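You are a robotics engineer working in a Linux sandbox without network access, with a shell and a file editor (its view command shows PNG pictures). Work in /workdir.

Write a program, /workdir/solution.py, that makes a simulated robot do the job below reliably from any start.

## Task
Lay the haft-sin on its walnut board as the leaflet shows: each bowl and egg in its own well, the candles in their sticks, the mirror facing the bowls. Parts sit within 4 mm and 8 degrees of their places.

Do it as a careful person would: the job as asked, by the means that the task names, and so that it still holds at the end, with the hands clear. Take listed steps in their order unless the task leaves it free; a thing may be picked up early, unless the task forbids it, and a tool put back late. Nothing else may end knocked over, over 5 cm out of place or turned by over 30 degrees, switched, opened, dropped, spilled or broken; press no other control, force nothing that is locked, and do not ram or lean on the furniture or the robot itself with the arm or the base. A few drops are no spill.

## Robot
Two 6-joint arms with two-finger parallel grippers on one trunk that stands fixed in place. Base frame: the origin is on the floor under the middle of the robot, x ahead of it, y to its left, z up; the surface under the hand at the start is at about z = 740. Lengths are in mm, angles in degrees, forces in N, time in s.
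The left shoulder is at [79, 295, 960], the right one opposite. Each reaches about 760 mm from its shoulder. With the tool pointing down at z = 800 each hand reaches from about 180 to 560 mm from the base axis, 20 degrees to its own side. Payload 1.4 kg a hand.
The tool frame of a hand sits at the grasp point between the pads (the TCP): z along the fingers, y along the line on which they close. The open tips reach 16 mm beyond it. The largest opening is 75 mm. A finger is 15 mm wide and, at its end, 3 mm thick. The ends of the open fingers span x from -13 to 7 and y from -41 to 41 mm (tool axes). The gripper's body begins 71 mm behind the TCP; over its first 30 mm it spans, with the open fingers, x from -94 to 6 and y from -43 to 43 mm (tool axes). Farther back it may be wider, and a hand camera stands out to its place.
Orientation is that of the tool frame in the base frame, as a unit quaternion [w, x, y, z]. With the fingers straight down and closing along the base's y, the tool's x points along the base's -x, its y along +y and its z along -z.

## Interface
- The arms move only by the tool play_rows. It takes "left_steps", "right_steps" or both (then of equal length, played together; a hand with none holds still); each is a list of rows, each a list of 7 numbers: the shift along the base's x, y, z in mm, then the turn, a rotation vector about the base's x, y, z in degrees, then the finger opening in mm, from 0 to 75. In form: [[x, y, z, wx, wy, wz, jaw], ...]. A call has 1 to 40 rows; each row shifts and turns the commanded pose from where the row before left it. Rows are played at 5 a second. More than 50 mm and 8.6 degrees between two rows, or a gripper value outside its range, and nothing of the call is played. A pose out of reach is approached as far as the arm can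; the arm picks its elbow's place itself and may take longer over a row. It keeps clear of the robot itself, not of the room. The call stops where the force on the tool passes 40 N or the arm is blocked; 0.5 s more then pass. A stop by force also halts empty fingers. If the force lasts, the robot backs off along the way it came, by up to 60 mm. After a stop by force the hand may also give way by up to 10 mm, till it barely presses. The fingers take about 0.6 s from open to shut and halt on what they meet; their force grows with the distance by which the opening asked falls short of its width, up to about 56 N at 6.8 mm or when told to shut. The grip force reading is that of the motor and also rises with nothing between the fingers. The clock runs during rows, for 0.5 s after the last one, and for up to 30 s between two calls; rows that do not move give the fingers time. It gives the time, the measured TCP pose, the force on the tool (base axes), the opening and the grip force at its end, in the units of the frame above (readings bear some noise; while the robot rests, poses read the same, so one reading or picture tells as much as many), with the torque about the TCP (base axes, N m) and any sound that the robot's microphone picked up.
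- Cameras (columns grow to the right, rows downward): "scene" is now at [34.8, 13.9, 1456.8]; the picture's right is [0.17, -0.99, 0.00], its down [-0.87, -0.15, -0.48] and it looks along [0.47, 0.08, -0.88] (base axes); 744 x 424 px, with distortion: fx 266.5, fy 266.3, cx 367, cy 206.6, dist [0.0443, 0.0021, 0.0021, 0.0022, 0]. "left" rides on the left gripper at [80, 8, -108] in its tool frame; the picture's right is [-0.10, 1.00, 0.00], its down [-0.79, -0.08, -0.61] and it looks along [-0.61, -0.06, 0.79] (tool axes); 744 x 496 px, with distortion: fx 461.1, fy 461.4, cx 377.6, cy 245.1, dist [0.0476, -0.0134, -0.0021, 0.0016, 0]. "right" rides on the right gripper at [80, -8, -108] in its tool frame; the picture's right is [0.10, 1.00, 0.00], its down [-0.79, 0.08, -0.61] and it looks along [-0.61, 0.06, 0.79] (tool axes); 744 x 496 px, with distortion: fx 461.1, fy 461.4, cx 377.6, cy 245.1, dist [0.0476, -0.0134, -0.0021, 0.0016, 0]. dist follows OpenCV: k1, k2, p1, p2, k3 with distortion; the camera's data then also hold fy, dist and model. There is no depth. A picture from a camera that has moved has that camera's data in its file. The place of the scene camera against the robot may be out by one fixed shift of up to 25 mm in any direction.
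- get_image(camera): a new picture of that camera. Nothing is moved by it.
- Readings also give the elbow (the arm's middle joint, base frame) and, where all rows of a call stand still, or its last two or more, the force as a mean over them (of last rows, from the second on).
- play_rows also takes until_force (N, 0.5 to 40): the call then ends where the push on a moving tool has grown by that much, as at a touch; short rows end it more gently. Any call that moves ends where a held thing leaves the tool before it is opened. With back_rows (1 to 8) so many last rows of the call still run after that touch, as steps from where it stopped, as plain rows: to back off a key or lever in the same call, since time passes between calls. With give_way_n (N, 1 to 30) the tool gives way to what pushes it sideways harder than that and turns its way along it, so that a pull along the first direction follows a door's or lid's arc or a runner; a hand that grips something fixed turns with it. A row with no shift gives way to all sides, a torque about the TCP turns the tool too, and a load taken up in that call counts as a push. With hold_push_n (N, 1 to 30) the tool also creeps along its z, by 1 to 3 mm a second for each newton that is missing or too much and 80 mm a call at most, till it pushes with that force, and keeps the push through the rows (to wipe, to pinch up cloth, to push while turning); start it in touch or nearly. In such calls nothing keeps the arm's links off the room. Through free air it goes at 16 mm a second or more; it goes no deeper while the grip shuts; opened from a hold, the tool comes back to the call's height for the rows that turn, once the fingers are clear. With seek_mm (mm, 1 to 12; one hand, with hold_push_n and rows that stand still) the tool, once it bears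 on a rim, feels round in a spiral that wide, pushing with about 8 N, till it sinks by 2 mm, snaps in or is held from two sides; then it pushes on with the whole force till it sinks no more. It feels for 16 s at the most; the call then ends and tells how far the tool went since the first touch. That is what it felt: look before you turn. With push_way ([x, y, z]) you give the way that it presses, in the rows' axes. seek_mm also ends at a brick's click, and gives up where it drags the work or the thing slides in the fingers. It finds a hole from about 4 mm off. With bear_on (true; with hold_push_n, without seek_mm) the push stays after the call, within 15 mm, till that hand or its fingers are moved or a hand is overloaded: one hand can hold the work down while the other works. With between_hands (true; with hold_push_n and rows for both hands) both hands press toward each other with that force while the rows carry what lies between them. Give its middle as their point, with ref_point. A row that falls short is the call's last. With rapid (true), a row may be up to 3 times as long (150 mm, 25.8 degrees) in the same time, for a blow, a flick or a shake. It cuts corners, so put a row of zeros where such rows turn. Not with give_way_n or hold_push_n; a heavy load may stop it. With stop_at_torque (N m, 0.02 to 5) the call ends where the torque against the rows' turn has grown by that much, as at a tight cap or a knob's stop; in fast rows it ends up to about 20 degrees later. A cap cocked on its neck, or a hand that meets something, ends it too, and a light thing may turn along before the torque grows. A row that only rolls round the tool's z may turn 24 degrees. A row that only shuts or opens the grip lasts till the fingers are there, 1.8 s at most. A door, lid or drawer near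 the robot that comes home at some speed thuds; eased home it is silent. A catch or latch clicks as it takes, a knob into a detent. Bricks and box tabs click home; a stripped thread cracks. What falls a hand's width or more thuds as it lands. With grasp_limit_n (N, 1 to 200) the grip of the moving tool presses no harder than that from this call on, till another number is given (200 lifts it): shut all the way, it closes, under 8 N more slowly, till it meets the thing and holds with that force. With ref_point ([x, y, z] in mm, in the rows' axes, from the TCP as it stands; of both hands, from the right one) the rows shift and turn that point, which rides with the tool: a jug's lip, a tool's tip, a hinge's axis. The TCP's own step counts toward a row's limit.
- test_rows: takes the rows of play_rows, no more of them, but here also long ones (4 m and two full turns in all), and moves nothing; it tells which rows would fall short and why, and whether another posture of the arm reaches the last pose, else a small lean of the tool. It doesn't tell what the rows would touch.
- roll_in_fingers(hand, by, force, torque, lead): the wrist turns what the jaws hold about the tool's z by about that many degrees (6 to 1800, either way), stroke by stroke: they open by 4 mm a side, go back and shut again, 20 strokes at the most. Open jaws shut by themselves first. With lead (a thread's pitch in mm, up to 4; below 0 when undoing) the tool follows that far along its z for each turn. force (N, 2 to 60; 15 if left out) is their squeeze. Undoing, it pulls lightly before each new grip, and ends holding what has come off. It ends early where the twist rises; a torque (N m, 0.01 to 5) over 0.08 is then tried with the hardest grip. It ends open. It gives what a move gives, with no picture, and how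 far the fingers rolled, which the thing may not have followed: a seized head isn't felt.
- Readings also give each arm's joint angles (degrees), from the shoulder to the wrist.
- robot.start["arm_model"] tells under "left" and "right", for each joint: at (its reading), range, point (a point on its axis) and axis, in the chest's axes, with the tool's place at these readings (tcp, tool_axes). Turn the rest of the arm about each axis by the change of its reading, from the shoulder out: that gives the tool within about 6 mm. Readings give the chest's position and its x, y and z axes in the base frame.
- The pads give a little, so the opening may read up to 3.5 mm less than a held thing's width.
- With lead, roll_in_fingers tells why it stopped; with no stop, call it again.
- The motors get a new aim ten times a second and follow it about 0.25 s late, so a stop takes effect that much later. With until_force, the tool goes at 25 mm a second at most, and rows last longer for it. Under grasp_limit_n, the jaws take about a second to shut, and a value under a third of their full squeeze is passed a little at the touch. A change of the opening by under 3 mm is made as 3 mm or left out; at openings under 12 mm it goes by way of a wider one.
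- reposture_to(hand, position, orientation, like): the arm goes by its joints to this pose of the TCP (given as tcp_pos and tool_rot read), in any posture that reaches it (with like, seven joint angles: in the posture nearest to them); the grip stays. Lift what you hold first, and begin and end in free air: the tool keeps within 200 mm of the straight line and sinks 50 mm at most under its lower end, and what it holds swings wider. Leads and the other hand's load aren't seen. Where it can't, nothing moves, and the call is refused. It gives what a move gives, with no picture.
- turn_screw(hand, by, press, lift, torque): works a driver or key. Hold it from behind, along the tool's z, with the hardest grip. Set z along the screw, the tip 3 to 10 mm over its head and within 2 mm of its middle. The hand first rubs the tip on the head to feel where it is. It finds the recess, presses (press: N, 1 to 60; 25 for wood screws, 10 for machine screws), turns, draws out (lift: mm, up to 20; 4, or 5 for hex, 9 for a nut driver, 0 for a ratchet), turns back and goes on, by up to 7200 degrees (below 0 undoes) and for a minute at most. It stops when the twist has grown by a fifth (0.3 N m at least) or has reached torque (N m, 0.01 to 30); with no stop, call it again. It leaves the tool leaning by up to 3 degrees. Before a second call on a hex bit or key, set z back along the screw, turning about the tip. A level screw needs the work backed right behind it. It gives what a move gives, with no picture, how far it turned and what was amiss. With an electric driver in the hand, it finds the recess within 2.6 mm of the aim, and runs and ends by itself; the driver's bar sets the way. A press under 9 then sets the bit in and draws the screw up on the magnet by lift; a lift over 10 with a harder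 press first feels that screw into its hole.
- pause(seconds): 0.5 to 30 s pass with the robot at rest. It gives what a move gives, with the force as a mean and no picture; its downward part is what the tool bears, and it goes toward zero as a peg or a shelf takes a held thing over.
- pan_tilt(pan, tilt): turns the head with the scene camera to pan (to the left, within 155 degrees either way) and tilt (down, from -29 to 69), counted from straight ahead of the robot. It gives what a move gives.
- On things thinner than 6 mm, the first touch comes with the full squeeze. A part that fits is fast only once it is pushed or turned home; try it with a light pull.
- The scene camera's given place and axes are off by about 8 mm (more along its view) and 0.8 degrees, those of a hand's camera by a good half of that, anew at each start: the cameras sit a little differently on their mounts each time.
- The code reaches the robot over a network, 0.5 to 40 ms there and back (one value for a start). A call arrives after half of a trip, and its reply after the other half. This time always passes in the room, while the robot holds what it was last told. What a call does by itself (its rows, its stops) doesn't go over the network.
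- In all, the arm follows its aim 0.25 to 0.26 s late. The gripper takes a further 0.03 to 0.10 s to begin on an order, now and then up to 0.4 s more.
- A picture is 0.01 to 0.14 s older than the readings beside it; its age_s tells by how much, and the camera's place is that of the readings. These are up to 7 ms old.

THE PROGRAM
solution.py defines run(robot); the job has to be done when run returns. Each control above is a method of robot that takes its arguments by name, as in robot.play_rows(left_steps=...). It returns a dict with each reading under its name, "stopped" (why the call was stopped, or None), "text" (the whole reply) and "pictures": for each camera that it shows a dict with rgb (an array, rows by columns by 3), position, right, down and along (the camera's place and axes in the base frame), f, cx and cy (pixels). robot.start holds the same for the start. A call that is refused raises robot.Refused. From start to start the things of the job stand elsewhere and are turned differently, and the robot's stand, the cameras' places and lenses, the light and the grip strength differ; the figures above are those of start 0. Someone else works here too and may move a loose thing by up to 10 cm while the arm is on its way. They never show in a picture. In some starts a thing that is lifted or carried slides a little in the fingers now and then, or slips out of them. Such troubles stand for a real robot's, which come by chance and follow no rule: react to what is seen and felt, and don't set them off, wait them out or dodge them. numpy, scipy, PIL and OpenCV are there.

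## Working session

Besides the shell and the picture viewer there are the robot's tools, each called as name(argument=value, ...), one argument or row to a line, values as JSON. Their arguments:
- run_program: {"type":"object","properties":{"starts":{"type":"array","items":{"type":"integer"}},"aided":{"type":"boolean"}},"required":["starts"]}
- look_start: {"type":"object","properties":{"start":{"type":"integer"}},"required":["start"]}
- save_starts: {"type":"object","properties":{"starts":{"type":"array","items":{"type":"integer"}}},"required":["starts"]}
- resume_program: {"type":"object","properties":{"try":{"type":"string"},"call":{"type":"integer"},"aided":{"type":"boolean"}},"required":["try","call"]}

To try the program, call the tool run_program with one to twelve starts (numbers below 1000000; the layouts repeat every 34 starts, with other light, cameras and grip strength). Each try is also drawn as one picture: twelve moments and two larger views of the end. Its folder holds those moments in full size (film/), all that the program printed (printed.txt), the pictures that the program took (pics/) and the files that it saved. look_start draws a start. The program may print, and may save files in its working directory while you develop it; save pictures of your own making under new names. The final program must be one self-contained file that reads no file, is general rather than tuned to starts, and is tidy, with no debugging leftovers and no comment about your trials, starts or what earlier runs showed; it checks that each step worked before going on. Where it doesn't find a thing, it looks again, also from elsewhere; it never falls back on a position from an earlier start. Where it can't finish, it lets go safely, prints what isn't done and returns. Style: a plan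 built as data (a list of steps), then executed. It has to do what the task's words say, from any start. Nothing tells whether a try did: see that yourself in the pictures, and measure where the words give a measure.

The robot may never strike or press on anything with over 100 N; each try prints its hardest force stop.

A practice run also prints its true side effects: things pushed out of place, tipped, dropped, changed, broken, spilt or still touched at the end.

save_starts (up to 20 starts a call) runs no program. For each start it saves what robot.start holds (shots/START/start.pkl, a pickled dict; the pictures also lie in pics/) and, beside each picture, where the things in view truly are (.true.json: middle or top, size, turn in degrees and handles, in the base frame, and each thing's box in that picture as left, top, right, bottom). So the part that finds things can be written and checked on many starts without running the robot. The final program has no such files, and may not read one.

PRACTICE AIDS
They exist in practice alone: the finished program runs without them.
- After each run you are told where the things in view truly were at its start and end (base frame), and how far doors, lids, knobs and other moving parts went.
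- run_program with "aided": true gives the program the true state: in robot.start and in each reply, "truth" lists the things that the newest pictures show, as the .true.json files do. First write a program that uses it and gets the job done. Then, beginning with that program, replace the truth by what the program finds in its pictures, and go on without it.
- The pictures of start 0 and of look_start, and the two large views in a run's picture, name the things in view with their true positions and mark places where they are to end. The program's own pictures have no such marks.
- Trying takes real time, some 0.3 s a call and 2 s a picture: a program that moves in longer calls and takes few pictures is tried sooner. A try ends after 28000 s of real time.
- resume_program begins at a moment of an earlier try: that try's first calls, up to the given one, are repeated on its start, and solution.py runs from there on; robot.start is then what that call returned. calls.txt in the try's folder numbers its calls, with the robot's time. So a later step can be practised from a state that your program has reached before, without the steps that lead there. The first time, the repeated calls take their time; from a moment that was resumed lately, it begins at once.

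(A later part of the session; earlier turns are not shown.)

```bash
cd /workdir && cat src/c_view.py src/d_shapes.py
```

```text
# ---------------------------------------------------------------- pictures

MARGIN = 70


class View:
    """One picture with its lens, the camera's pose and, for a hand's camera, the fingers' frames as it sees them."""

    def __init__(self, picture, pose, fingers=()):
        self.rgb = np.asarray(picture["rgb"])
        self.height, self.width = self.rgb.shape[:2]
        self.focal = np.array([picture["f"], picture.get("fy", picture["f"])])
        self.centre = np.array([picture["cx"], picture["cy"]])
        self.dist = picture.get("dist", np.zeros(5))
        self.pose, self.fingers = pose, fingers
        self.colours = cv2.GaussianBlur(self.rgb.astype(np.float32), (0, 0), 0.6)
        self.log = np.log(self.colours + 25)

    @cached_property
    def edge_maps(self):
        """How clearly an edge passes each pixel, for eight ways of its normal; padded by MARGIN."""
        smooth = cv2.GaussianBlur(self.colours, (0, 0), 0.8)
        gx, gy = (cv2.Sobel(smooth, cv2.CV_32F, *d) / 8 for d in ((1, 0), (0, 1)))
        xx, xy, yy = (cv2.GaussianBlur((a * b).sum(-1), (0, 0), 0.8) for a, b in ((gx, gx), (gx, gy), (gy, gy)))
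        maps = [np.maximum((xx - yy) * np.cos(a) + 2 * xy * np.sin(a), 0) ** 2 / (xx + yy + 40) ** 2
                for a in np.arange(8, dtype=np.float32) * np.pi / 4]
        return np.pad([cv2.dilate(m, None) for m in maps], ((0, 0), (MARGIN, MARGIN), (MARGIN, MARGIN)))

    @cached_property
    def finger_mask(self):
        return self.cover([], 3)

    def edge_strength(self, uv, normal):
        """How clearly an edge with this normal passes each of these pixels."""
        ways = np.round(np.arctan2(normal[:, 1], normal[:, 0]) / np.pi * 8).astype(int) % 8
        u, v = np.moveaxis(np.clip(np.round(uv).astype(int), -1, [self.width, self.height]) + MARGIN, -1, 0)
        return self.edge_maps[ways, v, u]

    def hides(self, points, things):
        """Which points lie behind the fingers or behind one of these things."""
        blocked, eye = np.zeros(len(points), bool), self.pose.p
        solids = [(self.pose @ frame, FINGER) for frame in self.fingers]
        for thing in things:
            middle = thing.pose([0, 0, thing.shape.height / 2]) - eye
            aside = norm(np.cross(unit(points - eye), middle), axis=1)
            if (aside < 3 + np.hypot(thing.shape.height / 2, thing.shape.radius)).any():
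                solids.append((thing.pose, thing.shape.pieces))
        for frame, pieces in solids:
            for piece in pieces:
                blocked |= piece.blocks(frame.local(eye), frame.local(points), 1.0)
        return blocked

    def pixels(self, local):
        """Pixels of points given in the camera's frame."""
        depth = np.maximum(local[..., 2], 5.0)
        x, y = np.clip(local[..., 0] / depth, -1.8, 1.8), np.clip(local[..., 1] / depth, -1.8, 1.8)
        k1, k2, p1, p2, k3 = self.dist
        r2 = x * x + y * y
        radial = 1 + r2 * (k1 + np.minimum(r2, 2) * (k2 + r2 * k3))
        return np.stack([x * radial + 2 * p1 * x * y + p2 * (r2 + 2 * x * x),
                         y * radial + p1 * (r2 + 2 * y * y) + 2 * p2 * x * y], -1) * self.focal + self.centre

    def project(self, points):
        return self.pixels(self.pose.local(points))

    def inside(self, uv, border=5):
        return ((uv >= border) & (uv < np.array([self.width, self.height]) - 1 - border)).all(-1)

    def at(self, image, uv):
        """Nearest-pixel values."""
        return image[np.clip(np.round(uv[..., 1]).astype(int), 0, self.height - 1),
                     np.clip(np.round(uv[..., 0]).astype(int), 0, self.width - 1)]

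    def cover(self, things, grow):
        """Mask of the pixels that the fingers and these things take up."""
        mask = np.zeros((self.height, self.width), np.uint8)
        hulls = [frame(piece.points) for frame in self.fingers for piece in FINGER]
        hulls += [np.vstack([frame(FINGER[-1].points[FINGER[-1].points[:, 2] < -45]) for frame in self.fingers])] if hulls else []
        hulls += [self.pose.local(thing.pose(piece.points)) for thing in things for piece in thing.shape.pieces]
        for hull in hulls:
            if (hull[:, 2] > 10).sum() > 2:
                uv = np.round(self.pixels(hull[hull[:, 2] > 10])).astype(np.int32)
                cv2.fillConvexPoly(mask, cv2.convexHull(uv), 1)
        return cv2.dilate(mask, np.ones((2 * grow + 1, 2 * grow + 1), np.uint8))

    def edge_marks(self, frame, points, tangents, outward):
        """Pixels and outward normals of contour points of a frame given relative to the camera."""
        local = frame(points)
        uv = self.pixels(local)
        along = self.pixels(local + 0.1 * tangents @ frame.R.T) - uv
        normal = unit(np.stack([along[:, 1], -along[:, 0]], -1))
        away = ((self.pixels(local + 0.1 * outward @ frame.R.T) - uv) * normal).sum(1)
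        return uv, normal * np.where(away < 0, -1, 1)[:, None]

    def profiles(self, image, uv, normal, offsets):
        """Values of an image across the contour, averaged a little along it."""
        side = np.stack([normal[:, 1], -normal[:, 0]], -1)[:, None]
        grid = uv[:, None] + offsets[None, :, None] * normal[:, None]
        maps = [(grid + k * side).astype(np.float32) for k in (-1, 0, 1)]
        return sum(cv2.remap(image, m, None, cv2.INTER_LINEAR, borderMode=cv2.BORDER_REPLICATE) for m in maps) / 3


def square(reach):
    """All whole pixel shifts up to this reach, row by row."""
    return np.moveaxis(np.mgrid[-reach:reach + 1, -reach:reach + 1][::-1], 0, -1).reshape(-1, 2)


def peaks(response, offsets):
    """Strongest local maximum of each row: its offset and its height."""
    inner = response[:, 1:-1]
    inner = np.where((inner >= response[:, :-2]) & (inner >= response[:, 2:]), inner, -1e9)
    rows, best = np.arange(len(response)), inner.argmax(1) + 1
    a, b, c = response[rows, best - 1], response[rows, best], response[rows, best + 1]
    shift = np.clip(0.5 * (a - c) / np.minimum(a - 2 * b + c, -1e-9), -1, 1)
    return offsets[best] + shift * (offsets[1] - offsets[0]), inner.max(1)


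def adjust(pose, misses, prior, prior_cov, noise, width):
    """Robust Gauss-Newton fit of a pose to pixel misses, held by a prior. Also gives the data's information."""
    stiffness = np.linalg.inv(prior_cov)
    probes = np.diag([.01, .01, .01, 1e-4, 1e-4, 1e-4])
    for scale in (4 * width, 2 * width, width, width, width):
        miss = misses(pose)
        slope = np.array([(misses(pose.moved(d)) - miss) / d.sum() for d in probes]).T
        weighted = slope.T / (1 + (miss / scale) ** 2) / noise ** 2
        information = weighted @ slope
        pose = pose.moved(-np.linalg.solve(information + stiffness, weighted @ miss + stiffness @ (pose - prior)))
    return pose, information


# ---------------------------------------------------------------- the board

# Board frame: origin in the middle of its top, x toward the mirror, y to the left.
BOARD_HALF = np.array([115.0, 170.0])
BOWLS = ["garlic", "sumac", "coins", "senjed", "apple", "sprouts", "samanu"]
WELLS = {"garlic": (-72, 120), "sumac": (-72, 40), "coins": (-72, -40), "senjed": (-72, -120),
         "apple": (4, 80), "sprouts": (4, 0), "samanu": (4, -80), "pink egg": (4, 143), "yellow egg": (4, -143),
         "left stick": (78, 112), "right stick": (78, -112)}


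RING, LABEL, SEAM, RIM = range(4)


def board_marks():
    """Contour points on the brass rings, labels, seams and rim: point, tangent, bright-to-dark way, type, group."""
    def line(centre, way, half, kind, spacing=5):
        tangent = np.cross(UP, way)
        points = centre + np.linspace(-half, half, int(2 * half / spacing) + 1)[:, None] * tangent
        return np.c_[points, np.tile(np.r_[tangent, way, kind], (len(points), 1))]

    groups, (ahead, left, _) = [], np.eye(3)
    angle = np.arange(40) * np.pi / 20
    radial = np.c_[np.cos(angle), np.sin(angle), 0 * angle]
    for name, (x, y) in WELLS.items():
        radius = 13.9 if "egg" in name else 21.37 if "stick" in name else 17.87
        groups.append(np.c_[[x, y, 0.45] + radius * radial, np.cross(UP, radial), radial, np.full(40, RING)])
        if name in BOWLS:
            groups.append(np.vstack([line([x - 32.05, y, 0] + sign * way * size, sign * way, half, LABEL, spacing)
                                     for way, size, half, spacing in ((ahead, 5.8, 25, 5), (left, 28.27, 3, 2))
                                     for sign in (1, -1)]))
    rest = [line([45, 0, -0.25], ahead, 165, SEAM), line([99, 0, 0], -ahead, 25, LABEL, 3)]
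    for sign in (1, -1):
        rest += [line([x, sign * 28.5, -0.25], left, 6, SEAM, 1.5) for x in (55, 107)]
        rest += [line([-35, sign * 140, -0.25], ahead, 25, SEAM), line([-35, sign * 40, -0.25], ahead, 7, SEAM)]
        rest += [line(sign * ahead * 115, -sign * ahead, 165, RIM, 6), line(sign * left * 170, -sign * left, 110, RIM, 6)]
    groups.append(np.vstack(rest))
    marks = np.vstack(groups)
    return (*np.split(marks[:, :9], 3, axis=1), marks[:, 9], np.concatenate([[k] * len(g) for k, g in enumerate(groups)]))


MARKS = board_marks()


def match_board(view, camera, hidden, reach):
    """Match each ring and label within `reach` pixels: their middles on the board and in the picture."""
    points, tangents, darker, kinds, group = MARKS
    smooth = cv2.GaussianBlur(view.log[..., 1], (0, 0), 1.5)
    gx, gy = (cv2.Sobel(smooth, cv2.CV_32F, *d) / 8 for d in ((1, 0), (0, 1)))
    maps = [gx, gy] + [cv2.Sobel(g, cv2.CV_32F, *d) / 8 for g, d in ((gx, (1, 0)), (gx, (0, 1)), (gy, (0, 1)))]
    pad = reach + 31
    maps = np.pad(np.stack(maps, -1) * (1 - hidden)[..., None], ((pad, pad), (pad, pad), (0, 0)))
    uv, normal = view.edge_marks(camera.inv(), points, tangents, darker)
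    near, scores = view.inside(uv, -30), {}
    for k in range(group.max()):
        members = np.nonzero((group == k) & near)[0]
        if len(members) > 12:
            scores[k] = 0
            for i in members:
                (u, v), (x, y) = np.round(uv[i]).astype(int) + pad, normal[i]
                kernel = [0, 0, -50 * x * x, -100 * x * y, -50 * y * y] if kinds[i] == RING else [-10 * x, -10 * y, 0, 0, 0]
                window = maps[v - reach:v + reach + 1, u - reach:u + reach + 1]
                scores[k] = scores[k] + np.clip(window @ np.float32(kernel), -0.3, 1) / (group == k).sum()
    middles, found = [], []
    if scores:
        total = cv2.GaussianBlur(sum(cv2.dilate(s, np.ones((13, 13))) for s in scores.values()), (0, 0), 3)
        shifts = square(reach)
        agreement = np.exp(-((shifts - shifts[total.argmax()]) ** 2).sum(1) / 650)
        for k, score in scores.items():
            best = (score.ravel() * agreement).argmax()
            if score.ravel()[best] > 0.3:
                middles.append(points[group == k].mean(0))
                found.append(view.pixels(camera.local(middles[-1])) + shifts[best])
    return np.array(middles), np.array(found)


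def track_board(view, prior, prior_cov, hidden, rough=False):
    """The camera's pose in the board's frame, its information and the number of marks that fit; None if too few do."""
    points, tangents, darker, kinds, _ = MARKS
    camera = prior
    for reach in (50, 14) if rough else ():
        middles, found = match_board(view, camera, hidden, reach)
        if len(middles) < 3:
            return None
        camera, _ = adjust(camera, lambda c: (view.pixels(c.local(middles)) - found).ravel(), prior, prior_cov, 2, 2)
    side_shows = (kinds == RIM) & (((camera.p - points) * darker).sum(1) < 0)
    darker = np.where(side_shows[:, None], -darker, darker)
    green = np.ascontiguousarray(view.log[..., 1])
    for reach in (6, 3, 2) if rough else (14, 7, 3, 2):
        uv, normal = view.edge_marks(camera.inv(), points, tangents, darker)
        offsets = np.arange(-reach - 5, reach + 5.1, 0.5)
        profile = view.profiles(green, uv, normal, offsets)
        ridge, step = -200 * gaussian_filter1d(profile, 2.4, order=2), -33 * gaussian_filter1d(profile, 1.6, order=1)
        response = np.choose(kinds.astype(int)[:, None], [ridge, step, -1.5 * (ridge + np.abs(step)), step])
        shift, strength = peaks(response[:, 9:-9], offsets[9:-9])
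        visible = view.inside(uv, 4) & (view.at(hidden, uv) == 0)
        good = visible & (strength > 0.6)
        if good.sum() < 20:
            return None
        found = (uv + normal * shift[:, None])[good]

        def misses(c):
            return ((view.pixels(c.local(points[good])) - found) * normal[good]).sum(1)

        camera, information = adjust(camera, misses, prior, prior_cov, 1.0, max(0.5, reach / 5))
    fitting = (np.abs(misses(camera)) < 0.8).sum()
    return (camera, information, fitting) if fitting > max(20, 0.4 * visible.sum()) else None


def search_board(view, around, span, hidden):
    """The board's pose within `span` mm of a point, from its pattern of labels and wells, and how well that matches."""
    grain, best = 3.0, (-1, None)
    offsets = np.arange(-span - 180, span + 181, grain)
    grid = np.stack([*np.meshgrid(offsets, offsets, indexing="ij"), np.zeros((len(offsets),) * 2)], -1)
    x, y = np.meshgrid(np.arange(-123, 124, grain), np.arange(-177, 178, grain), indexing="ij")
    pattern = 0.4 * ((np.abs(x) > BOARD_HALF[0]) | (np.abs(y) > BOARD_HALF[1])) * (x > -100)
    for name, (a, b) in WELLS.items():
        pattern = pattern + ((np.abs(x - a + 32) < 6) & (np.abs(y - b) < 28)) * (name in BOWLS)
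    pattern = cv2.GaussianBlur(pattern.astype(np.float32), (0, 0), 1.0)
    light = cv2.GaussianBlur(view.log[..., 1], (0, 0), 1.0)
    for yaw in np.arange(-24, 25, 2) * DEG:
        frame = Pose.upright([*around[:2], BOARD_Z], yaw)
        uv = view.project(frame(grid)).astype(np.float32)
        top, shown = cv2.remap(light, uv, None, cv2.INTER_LINEAR), np.float32(view.inside(uv) & (view.at(hidden, uv) == 0))
        detail = (top - cv2.blur(top * shown, (13, 13)) / (cv2.blur(shown, (13, 13)) + 1e-3)) * shown
        match = cv2.matchTemplate(np.clip(detail, -0.4, 0.8), pattern - cv2.blur(pattern, (13, 13)), cv2.TM_CCOEFF_NORMED)
        i, j = np.unravel_index(match.argmax(), match.shape)
        if match[i, j] > best[0]:
            best = (match[i, j], frame @ Pose((offsets[i] - x[0, 0], offsets[j] - y[0, 0], 0)))
    return best[::-1]


def calibrate(arm):
    """Fit the arm's calibration to the sightings (motor angles, lean, camera pose, covariance) of its camera."""
    sightings = arm.sightings
    for _ in range(3 if len(sightings) < 12 else 1):
        information = np.diag(CAL_SPREAD ** -2.0)
        pull = information @ (CAL_MEAN - arm.cal)
        for q, lean, seen, cov in sightings:
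            camera, slope = arm.camera(q, lean)
            miss, weight = seen - camera, np.linalg.inv(cov + spread(0.35, 0.08))
            if len(sightings) >= 12:
                weight = weight / (1 + miss @ weight @ miss / 30)
            information = information + slope.T @ weight @ slope
            pull = pull + slope.T @ weight @ miss
        arm.cal_cov = np.linalg.inv(information)
        arm.cal = arm.cal + arm.cal_cov @ pull


# ---------------------------------------------------------------- shapes

class Piece:
    """A convex solid of one colour."""

    def __init__(self, points, colour=None, sharp=True):
        self.hull = ConvexHull(points)
        self.points, self.colour, self.sharp = self.hull.points[self.hull.vertices], colour, sharp
        self.planes = np.unique(np.round(self.hull.equations, 4), axis=0)

    def distance(self, points):
        """Distance of points from the solid, a little short near its edges; negative inside."""
        return (points @ self.planes[:, :3].T + self.planes[:, 3]).max(-1)

    def blocks(self, eye, points, grow):
        """Whether the solid lies between the eye and each point."""
        start = self.planes[:, :3] @ eye + self.planes[:, 3] - grow
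        rate = (points - eye) @ self.planes[:, :3].T
        crossing = -start / np.where(np.abs(rate) < 1e-9, 1e-9, rate)
        enter, leave = np.where(rate < 0, crossing, 0).max(1), np.where(rate < 0, 1, crossing).min(1)
        return enter < np.minimum(leave, 1)

    def edges(self):
        """Rows of point, tangent and both faces' normals along the solid's edges."""
        normals, rows = self.hull.equations[:, :3], []
        for face, neighbours in enumerate(self.hull.neighbors):
            for corner, other in enumerate(neighbours):
                if other > face and normals[face] @ normals[other] < 0.9999:
                    a, b = self.hull.points[np.delete(self.hull.simplices[face], corner)]
                    rows += [np.r_[p, unit(b - a), normals[face], normals[other]] for p in stitches(a, b)]
        return np.array(rows)

    def skin(self, spacing):
        """Points spread over the surface."""
        mix = np.array([(i, j, 12 - i - j) for i in range(13) for j in range(13 - i)]) / 12
        points = np.vstack([self.points, (mix @ self.hull.points[self.hull.simplices]).reshape(-1, 3)])
        return points[np.unique(np.round(points / spacing), axis=0, return_index=True)[1]]


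def stitches(a, b):
    count = int(norm(b - a) / 2) + 1
    return a + (b - a) * (np.arange(count)[:, None] + 0.5) / count


def ring(radius, z, count=40):
    angle = np.arange(count) * 2 * np.pi / count
    return np.c_[radius * np.cos(angle), radius * np.sin(angle), np.full(count, z)]


def lathe(colour, *profile, sharp=True):
    return Piece(np.vstack([ring(r, z, 40 if sharp else 16) for r, z in profile]), colour, sharp)


def box(xs, ys, zs, colour=None):
    return Piece([(x, y, z) for x in xs for y in ys for z in zs], colour)


def arch(x, half, bottom, top):
    angle = np.linspace(0, np.pi, 21)
    outline = np.r_[[[half, bottom]], np.c_[half * np.cos(angle), 79 + (top - 79) * np.sin(angle)], [[-half, bottom]]]
    return np.c_[np.full(len(outline), x), outline]


class Shape:
    """Convex pieces and lines drawn on them; the origin is in the middle of the underside."""

    def __init__(self, pieces, lines=()):
        self.pieces = pieces
        self.points = np.vstack([piece.points for piece in pieces])
        self.height, self.radius = self.points[:, 2].max(), norm(self.points[:, :2], axis=1).max()
        self.skin = np.vstack([piece.skin(7) for piece in pieces])
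        rows = []
        for piece in pieces:
            if piece.sharp:
                edges = piece.edges()
                gaps = [other.distance(edges[:, :3]) for other in pieces if other is not piece]
                rows.append(edges[np.min(gaps + [np.ones(len(edges))], axis=0) > 0.3])
        for loop, normal in lines:
            rows += [np.r_[p, unit(b - a), normal, 0, 0, 0] for a, b in zip(loop, np.roll(loop, 1, 0)) for p in stitches(a, b)]
        self.edges = np.vstack(rows)
        ways = np.vstack([ring(np.cos(a), np.sin(a), 12) for a in np.arange(-2, 3) * 0.7])
        self.envelope = Piece(self.points[(ways @ self.points.T).argmax(1)])

    def contour(self, eye):
        """Points and tangents of the outlines and creases seen from the eye (in the shape's frame)."""
        points, tangents, first, second = np.split(self.edges, 4, axis=1)
        sight = unit(eye - points)
        a, b = (first * sight).sum(1), (second * sight).sum(1)
        crease = ((first * second).sum(1) < 0.3) & (np.minimum(a, b) >= 0) & (np.maximum(a, b) > 0.2)
        chosen = np.nonzero((a * b < 0) | crease)[0]
        for piece in self.pieces:
            chosen = chosen[~piece.blocks(eye, points[chosen], -0.25)]
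        return points[chosen], tangents[chosen]


def bowl(*contents):
    return Shape([lathe("teal", (16.5, 0), (16.5, 10)), lathe("teal", (16.5, 10), (26.5, 19), (27, 34)),
                  lathe("contents", *contents, sharp=False)])


def egg(colour):
    return Shape([lathe("brass", (12.5, 0), (12.5, 8), (5, 13)),
                  lathe(colour, *[(19 * np.sin(a) * (1 + 0.1 * np.cos(a)), 37.5 - 25.5 * np.cos(a))
                                  for a in np.linspace(0.15, 3, 14)])])


SHAPES = {
    "garlic": bowl((21, 34), (19, 46), (3, 57)), "apple": bowl((21, 34), (22, 48), (15, 63), (2, 70)),
    "sprouts": bowl((22, 34), (24, 60)), "senjed": bowl((24, 34), (20, 44), (8, 49)),
    "coins": bowl((23, 34), (14, 45)), "sumac": bowl((23, 34), (8, 41)), "samanu": bowl((23, 34), (10, 37)),
    "pink egg": egg("pink"), "yellow egg": egg("yellow"),
    "stick": Shape([lathe("brass", (20, 0), (20, 7), (5, 19)), lathe("brass", (5, 19), (8, 31), (5, 44), sharp=False),
                    lathe("brass", (5, 42), (13.3, 46), (13.3, 68))], [(ring(10, 68), UP)]),
    "candle": Shape([lathe("red", (8, 0), (8, 78), (3, 85)), lathe(None, (1, 85), (1, 92), sharp=False)]),
    "foot": Shape([box((-16, 16), (-27.5, 27.5), (0, 7), "brass"), box((-11.8, 11.8), (-24.8, 24.8), (7, 23.5), "brass")],
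                  [(np.array([(-4.6, -15.7, 23.5), (-4.6, 15.7, 23.5), (4.6, 15.7, 23.5), (4.6, -15.7, 23.5)]), UP)]),
    "mirror": Shape([box((-3, 3), (-14.8, 14.8), (0, 17)), Piece(np.r_[arch(-4, 28.6, 17, 114), arch(4, 28.6, 17, 114)])],
                    [(arch(-4, 24.1, 21, 108), (-1, 0, 0))]),
    "board": Shape([box(BOARD_HALF[0] * np.array([-1, 1]), BOARD_HALF[1] * np.array([-1, 1]), (-22, -1.6))]),
    "candle holder": Shape([lathe("wood", (16, 0), (16, 16))]),
    "mirror holder": Shape([box((-12, 12), (-25, 25), (0, 17), "wood")]),
}

# The hand in its tool frame. A finger's pad lies in the plane y = 0; rows are z, x from, x to, thickness.
FINGER = [Piece([(x, y, z) for z, back, front, thick in rows for x in (back, front) for y in (0, thick)])
          for rows in (((17, -11, 4, 3), (0, -21, 5, 6), (-20, -35, 5, 11)),
                       ((-20, -35, 5, 11), (-38, -58, 6, 21)), ((-38, -58, 6, 21), (-50, -97, 6, 30), (-67, -100, 6, 30)))]
HAND = [box((-97, 6), (-56, 56), (-105, -62)), Piece(np.r_[ring(34, -85, 12), ring(34, -205, 12)] + [-44, 0, 0]),
        box((-145, -44), (-36, 36), (-205, -133)), box((-15, 80), (-16, 16), (-128, -112)), box((66, 102), (-27, 27), (-135, -99))]
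FINGER_POINTS = np.vstack([piece.points for piece in FINGER])
HAND_POINTS = np.vstack([piece.skin(30) for piece in HAND])


def finger_frames(tool, width):
    """Frames of both fingers; one is mirrored."""
    return [tool @ Pose((0, side * width / 2, 0), np.diag([1, side, 1])) for side in (1, -1)]
```

```bash
cd /workdir && cat src/e_fit.py src/f_table.py src/g_find.py
```

```text
# ---------------------------------------------------------------- fitting shapes to pictures

def outline(view, shape, pose, others):
    """The shape's contour where the picture can show it: points (own frame), pixels and normals."""
    points, tangents = shape.contour(pose.local(view.pose.p))
    uv, normal = view.edge_marks(view.pose.inv() @ pose, points, tangents, 0 * tangents)
    chosen = np.nonzero(view.inside(uv))[0]
    chosen = chosen[np.unique(np.round(uv[chosen] / 2.5), axis=0, return_index=True)[1]]
    chosen = chosen[~view.hides(pose(points[chosen]), others)]
    return points[chosen], uv[chosen], normal[chosen]


def slide(view, uv, normal, reach):
    """The shift within `reach` pixels at which a contour lies best on edges, and how well (0 to 1)."""
    maps, score = view.edge_maps, 0
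    ways = np.round(np.arctan2(normal[:, 1], normal[:, 0]) / np.pi * len(maps)).astype(int) % len(maps)
    for way, (u, v) in zip(ways, np.round(uv).astype(int) + MARGIN):
        score = score + maps[way, v - reach:v + reach + 1, u - reach:u + reach + 1]
    shifts = square(reach)
    score = score.ravel() / len(uv) * (1 - 0.1 * (shifts ** 2).sum(1) / reach ** 2)
    return shifts[score.argmax()], score.max()


def sweep(views, shape, pose, shifts, others):
    """Of all these shifts of a pose, the one at which the shape's contour lies best on edges, and how well (0 to 1)."""
    total, count = np.zeros(len(shifts)), 5
    for view in views:
        points, _, normal = outline(view, shape, pose, others)
        total += view.edge_strength(view.project(pose(points[::2]) + shifts[:, None]), normal[::2]).sum(1)
        count += len(points[::2])
    return pose.moved(shifts[total.argmax()]), total.max() / count


def snap(view, uv, normal, reach):
    """Offsets of the nearest clear edges along the normals, and their strength."""
    offsets = np.arange(-reach - 3, reach + 3.1, 0.5)
    slope = gaussian_filter1d(view.profiles(view.colours, uv, normal, offsets), 1.4, axis=1, order=1)
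    response = 2 * norm(slope, axis=-1)[:, 5:-5]
    offsets = offsets[5:-5]
    crest = np.pad((response[:, 1:-1] >= response[:, :-2]) & (response[:, 1:-1] >= response[:, 2:]), ((0, 0), (1, 1)))
    merit = crest * np.tanh(response / 14) * np.exp(-0.7 * (offsets / reach) ** 2)
    near = np.abs(offsets - offsets[merit.argmax(1)][:, None]) < 0.6
    return peaks(np.where(near, response, 0) * (merit.max(1) > 0)[:, None], offsets)


def fit_shape(views, shape, prior, prior_cov, others, reach=8, start=None):
    """Fit a shape's pose to pictures, searching `reach` pixels in the first; gives the pose and the share of edges found."""
    pose, share, view = start or prior, 0.0, views[0]
    points, uv, normal = outline(view, shape, pose, others)
    if len(points) < 15:
        return pose, share
    if reach:
        found = (uv + slide(view, uv, normal, reach)[0])[::4]
        pose, _ = adjust(pose, lambda p: (view.project(p(points[::4])) - found).ravel(), prior, prior_cov, 3.0, 5.0)
    for reach in (4, 2.5, 2):
        matches, count = [], 0
        for view in views:
            points, uv, normal = outline(view, shape, pose, others)
            if len(points):
                shift, strength = snap(view, uv, normal, reach)
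                good, count = strength > 4, count + len(points)
                matches.append((view, points[good], (uv + normal * shift[:, None])[good], normal[good]))
        if sum(len(match[1]) for match in matches) < 10:
            return pose, 0.0

        def misses(p):
            return np.concatenate([((v.project(p(x)) - found) * n).sum(1) for v, x, found, n in matches])

        pose, _ = adjust(pose, misses, prior, prior_cov, 1.5, 0.7)
        share = (np.abs(misses(pose)) < 1.1).sum() / count
    return pose, share


def standing(shift, yaw=0.01, tilt=0.01, height=0.3):
    """Covariance of a thing that stands on a known level."""
    return np.diag(np.array([shift, shift, height, tilt * DEG, tilt * DEG, yaw * DEG]) ** 2)


def gripped(tool, pose, shift, angle):
    """Covariance of a held part that may have slid and swung between the pads by so many mm and degrees."""
    carry = np.kron(np.eye(2), tool.R)
    carry[:3, 3:] = -skew(pose.p - tool.p) @ tool.R
    return carry @ np.diag(np.array([shift, 0.6, shift, 0.7 * DEG, angle * DEG, 0.7 * DEG]) ** 2) @ carry.T


# ---------------------------------------------------------------- what stands where

class Part:
    """A thing of the set, or a holder, with its pose and the seat that it is in."""

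    def __init__(self, kind, pose):
        self.kind, self.shape, self.pose, self.seat = kind, SHAPES[kind], pose, None


class Seat:
    """A place for a part: `offset` from the board or from another part, `depth` under the rim."""

    def __init__(self, name, base, offset, depth):
        self.name, self.base, self.offset, self.depth = name, base, offset, depth

    def on(self, base_pose):
        pose = base_pose @ self.offset
        return Pose.upright(pose.p, pose.yaw)

    @property
    def pose(self):
        return self.on(self.base.pose)


class Table:
    """The board and the things round it, as obstacles and as covers in pictures."""

    def __init__(self, pose):
        self.pose, self.parts, self.holders = pose, [], []

    def things(self, *ignored):
        return [thing for thing in self.parts + self.holders if thing not in ignored]

    def part_in(self, name):
        return next((part for part in self.parts if part.seat and part.seat.name == name), None)

    def holder_of(self, part):
        return next((holder for holder in self.holders if norm(holder.pose.p - part.pose.p) < 5), None)

    def resting_place(self, part):
        """The seat to which a part can be put back."""
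        holder = self.holder_of(part)
        if holder:
            return Seat("stopover", holder, Pose(), holder.shape.height)
        return part.seat or Seat("stopover", self, self.pose.inv() @ part.pose, 0)

    def move(self, part, pose):
        """Note a part's new pose; its holder goes with it."""
        holder = self.holder_of(part)
        if holder:
            holder.pose = pose
        part.pose = pose

    def shift(self, pose):
        """Note the board's new pose; what is seated goes with it."""
        self.pose = Pose.upright([*pose.p[:2], BOARD_Z], pose.yaw)
        for part in 2 * [part for part in self.parts if part.seat and part.pose.p[2] > TRAY_Z + 5]:
            part.pose = part.seat.pose

    def grounded(self, xy):
        """Points on the board or on the trays' level."""
        on_board = (np.abs((xy - self.pose.p[:2]) @ self.pose.R[:2, :2]) < BOARD_HALF).all(-1, keepdims=True)
        return np.concatenate([xy, np.where(on_board, BOARD_Z, TRAY_Z)], -1)

    def covers(self, *ignored):
        return self.things(*ignored) + [Part("board", self.pose)]

    def obstacles(self, *ignored):
        return np.vstack([np.zeros((0, 3))] + [thing.pose(thing.shape.skin) for thing in self.things(*ignored)])

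    def headroom(self, points):
        """Least distance of points from the trays, the board, the leaflet behind it and the robot's platform."""
        x, y, z = self.pose.local(points).T
        board = np.maximum.reduce([np.abs(x) - BOARD_HALF[0], np.abs(y) - BOARD_HALF[1], z])
        leaflet = np.maximum.reduce([240 - x, np.abs(y) - 260, z - 260])
        platform = np.maximum(points[:, 0] - 170, points[:, 2] - 900)
        return min(board.min(), leaflet.min(), platform.min(), points[:, 2].min() - TRAY_Z - 4)

    def clearance(self, tool, opening, obstacles, tips=True):
        """Least distance (up to 40 mm) of the hand from everything; `tips` false lets the fingertips near the ground."""
        local = tool.local(obstacles)
        local = local[(np.abs(local - [-20, 0, -94]) < [165, 110, 150]).all(1)]
        folded = np.c_[local[:, 0], np.abs(local[:, 1]) - opening / 2, local[:, 2]]
        fingers = FINGER_POINTS[FINGER_POINTS[:, 2] < (20 if tips else 0)] + [0, opening / 2, 0]
        return min([piece.distance(local).min(initial=40) for piece in HAND]
                   + [piece.distance(folded).min(initial=40) for piece in FINGER]
                   + [self.headroom(tool(np.r_[HAND_POINTS, fingers, fingers * [1, -1, 1]]))])

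    def load_clearance(self, shape, pose, obstacles):
        local = pose.local(obstacles)
        local = local[norm(local[:, :2], axis=1) < shape.radius + 40]
        return min(shape.envelope.distance(local).min(initial=40), self.headroom(pose(shape.envelope.points)))


# ---------------------------------------------------------------- finding parts

# Colours as ranges of log(red / green) and log(green / blue).
COLOURS = {"teal": (-0.9, -0.12, -0.2, 0.22), "red": (0.8, 1.6, -0.05, 0.35), "pink": (0.4, 0.9, -0.4, -0.05),
           "yellow": (0.0, 0.35, 0.85, 1.8), "brass": (-0.05, 0.65, 0.55, 2.0)}
# What the bowls hold, as those two values and half the log of the brightness.
CONTENTS = {"garlic": (0.01, 0.06, 2.77), "sumac": (0.48, -0.08, 2.5), "coins": (0.16, 0.7, 2.72), "senjed": (0.55, 0.5, 2.68),
            "apple": (0.95, 0.42, 2.7), "sprouts": (-0.46, 0.78, 2.36), "samanu": (0.19, 0.18, 2.56)}
# For each sort of part: its colour, points that show it, and the turns in which to try its outline.
SIGNS = {"bowl": ("teal", ring(25.5, 32, 12), [0]),
         "pink egg": ("pink", np.r_[ring(13, 32, 6), ring(9, 50, 6)], [0]),
         "yellow egg": ("yellow", np.r_[ring(13, 32, 6), ring(9, 50, 6)], [0]),
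         "candle": ("red", np.linspace([0, 0, 22], [0, 0, 78], 12), [0]),
         "stick": ("brass", np.r_[ring(15, 4, 5), ring(9, 60, 5), [[0, 0, 25], [0, 0, 38]]], [0]),
         "foot": ("brass", np.r_[ring(13, 4, 6), ring(9, 20, 6)], range(-90, 90, 10)),
         "mirror": ("brass", np.r_[arch(0, 26, 20, 111)[::4], ring(26, 40, 4)[1::2], ring(26, 60, 4)[1::2]], range(-40, 41, 10))}


def tints(rgb):
    light = np.log(rgb + 15)
    return np.stack([light[..., 0] - light[..., 1], light[..., 1] - light[..., 2], light.max(-1) / 2], -1)


def showing(view, points):
    """Pixels of points, and whether they are near enough and not behind the fingers."""
    uv = view.project(points)
    return uv, view.inside(uv) & (view.at(view.finger_mask, uv) == 0) & (norm(points - view.pose.p, axis=-1) < 620)


def coloured_spots(table, views, sort, centre, span):
    """Places within `span` of a point where the pictures agree on the colour of this sort of part, the best first."""
    colour, probes, _ = SIGNS[sort]
    low, high = np.reshape(COLOURS[colour], (2, 2)).T
    cells = table.grounded(np.moveaxis(np.mgrid[-span[0]:span[0]:5.0, -span[1]:span[1]:5.0], 0, -1) + centre[:2])
    hits, looks = np.zeros(cells.shape[:2]), np.full(cells.shape[:2], 0.6 * len(probes))
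    for view in views:
        tint = tints(view.colours)[..., :2]
        match = cv2.blur(np.clip(0.5 + np.minimum(tint - low, high - tint).min(-1) / 0.12, 0, 1), (3, 3))
        near = view.inside(view.project(cells), -60)
        uv, shown = showing(view, cells[near][:, None] + probes)
        hits[near] += (view.at(match, uv) * shown).sum(1)
        looks[near] += shown.sum(1)
    score = hits / looks
    tops = (score == cv2.dilate(score, np.ones((9, 9)))) & (score > 0.2)
    return sorted(zip(score[tops], cells[tops]), key=lambda spot: -spot[0])


def contents_match(views, pose, kind):
    """How well (0 to 1) what a bowl holds has this kind's colour."""
    samples = []
    for view in views:
        uv, shown = showing(view, pose(np.r_[ring(15, 37, 12), ring(9, 41, 6)]))
        samples.append(view.at(view.colours, uv[shown]))
    return np.exp(-(norm(tints(np.median(np.vstack(samples), axis=0)) - CONTENTS[kind]) / 0.35) ** 2)


def best_views(views, shape, pose):
    """The few views that show most of a part, from nearest."""
    points = pose(shape.envelope.points)
    worth = np.array([showing(view, points)[1].mean() ** 3 / norm(view.pose.p - pose.p) for view in views])
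    return [views[k] for k in np.argsort(-worth)[:4] if worth[k] > 0.1 * worth.max()]


def examine(table, views, kind, spot, turns, others):
    """The pose near a spot in which a part's outline fits best, and the share of its edges that are found."""
    shape, shifts = SHAPES[kind], np.c_[1.5 * square(8), np.zeros(17 ** 2)]
    pose, _ = max((sweep(views, shape, Pose.upright(spot, table.pose.yaw + yaw * DEG), shifts, others) for yaw in turns),
                  key=lambda trial: trial[1])
    return fit_shape(views, shape, pose, standing(3, 6 if len(turns) > 1 else 0.01, 0.01, 2), others, 0)


def detect(table, views, wanted, centre, span, known):
    """Find as many of the wanted kinds as show within `span` of a point, apart from the things known."""
    def is_free(kind, point, things):
        return all(norm((thing.pose.p - point)[:2]) > 0.6 * (thing.shape.radius + SHAPES[kind].radius) for thing in things)

    candidates = []
    for sort, (_, _, turns) in SIGNS.items():
        kinds = [kind for kind in wanted if kind == sort or (sort == "bowl" and kind in BOWLS)]
        spots = coloured_spots(table, views, sort, centre, span) if kinds else []
        for colour, spot in [s for s in spots if is_free(kinds[0], s[1], known)][:len(kinds) + 5]:
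            near = best_views(views, SHAPES[kinds[0]], Pose(spot))
            match = {kind: contents_match(near, Pose(spot), kind) if sort == "bowl" else 1 for kind in kinds}
            pose, share = examine(table, near, max(match, key=match.get), spot, turns, known)
            note("candidate", sort, pose - table.pose, colour, share, max(match.values()))  # dbg
            candidates += [(share * min(1, colour + 0.5) * match[kind] ** 0.5, kind, pose) for kind in match]
    found, wanted = [], list(wanted)
    for merit, kind, pose in sorted(candidates, key=lambda candidate: -candidate[0]):
        if merit > 0.42 and kind in wanted and is_free(kind, pose.p, found + known):
            found.append(Part(kind, pose))
            found[-1].merit = merit  # dbg
            wanted.remove(kind)
    return found
```

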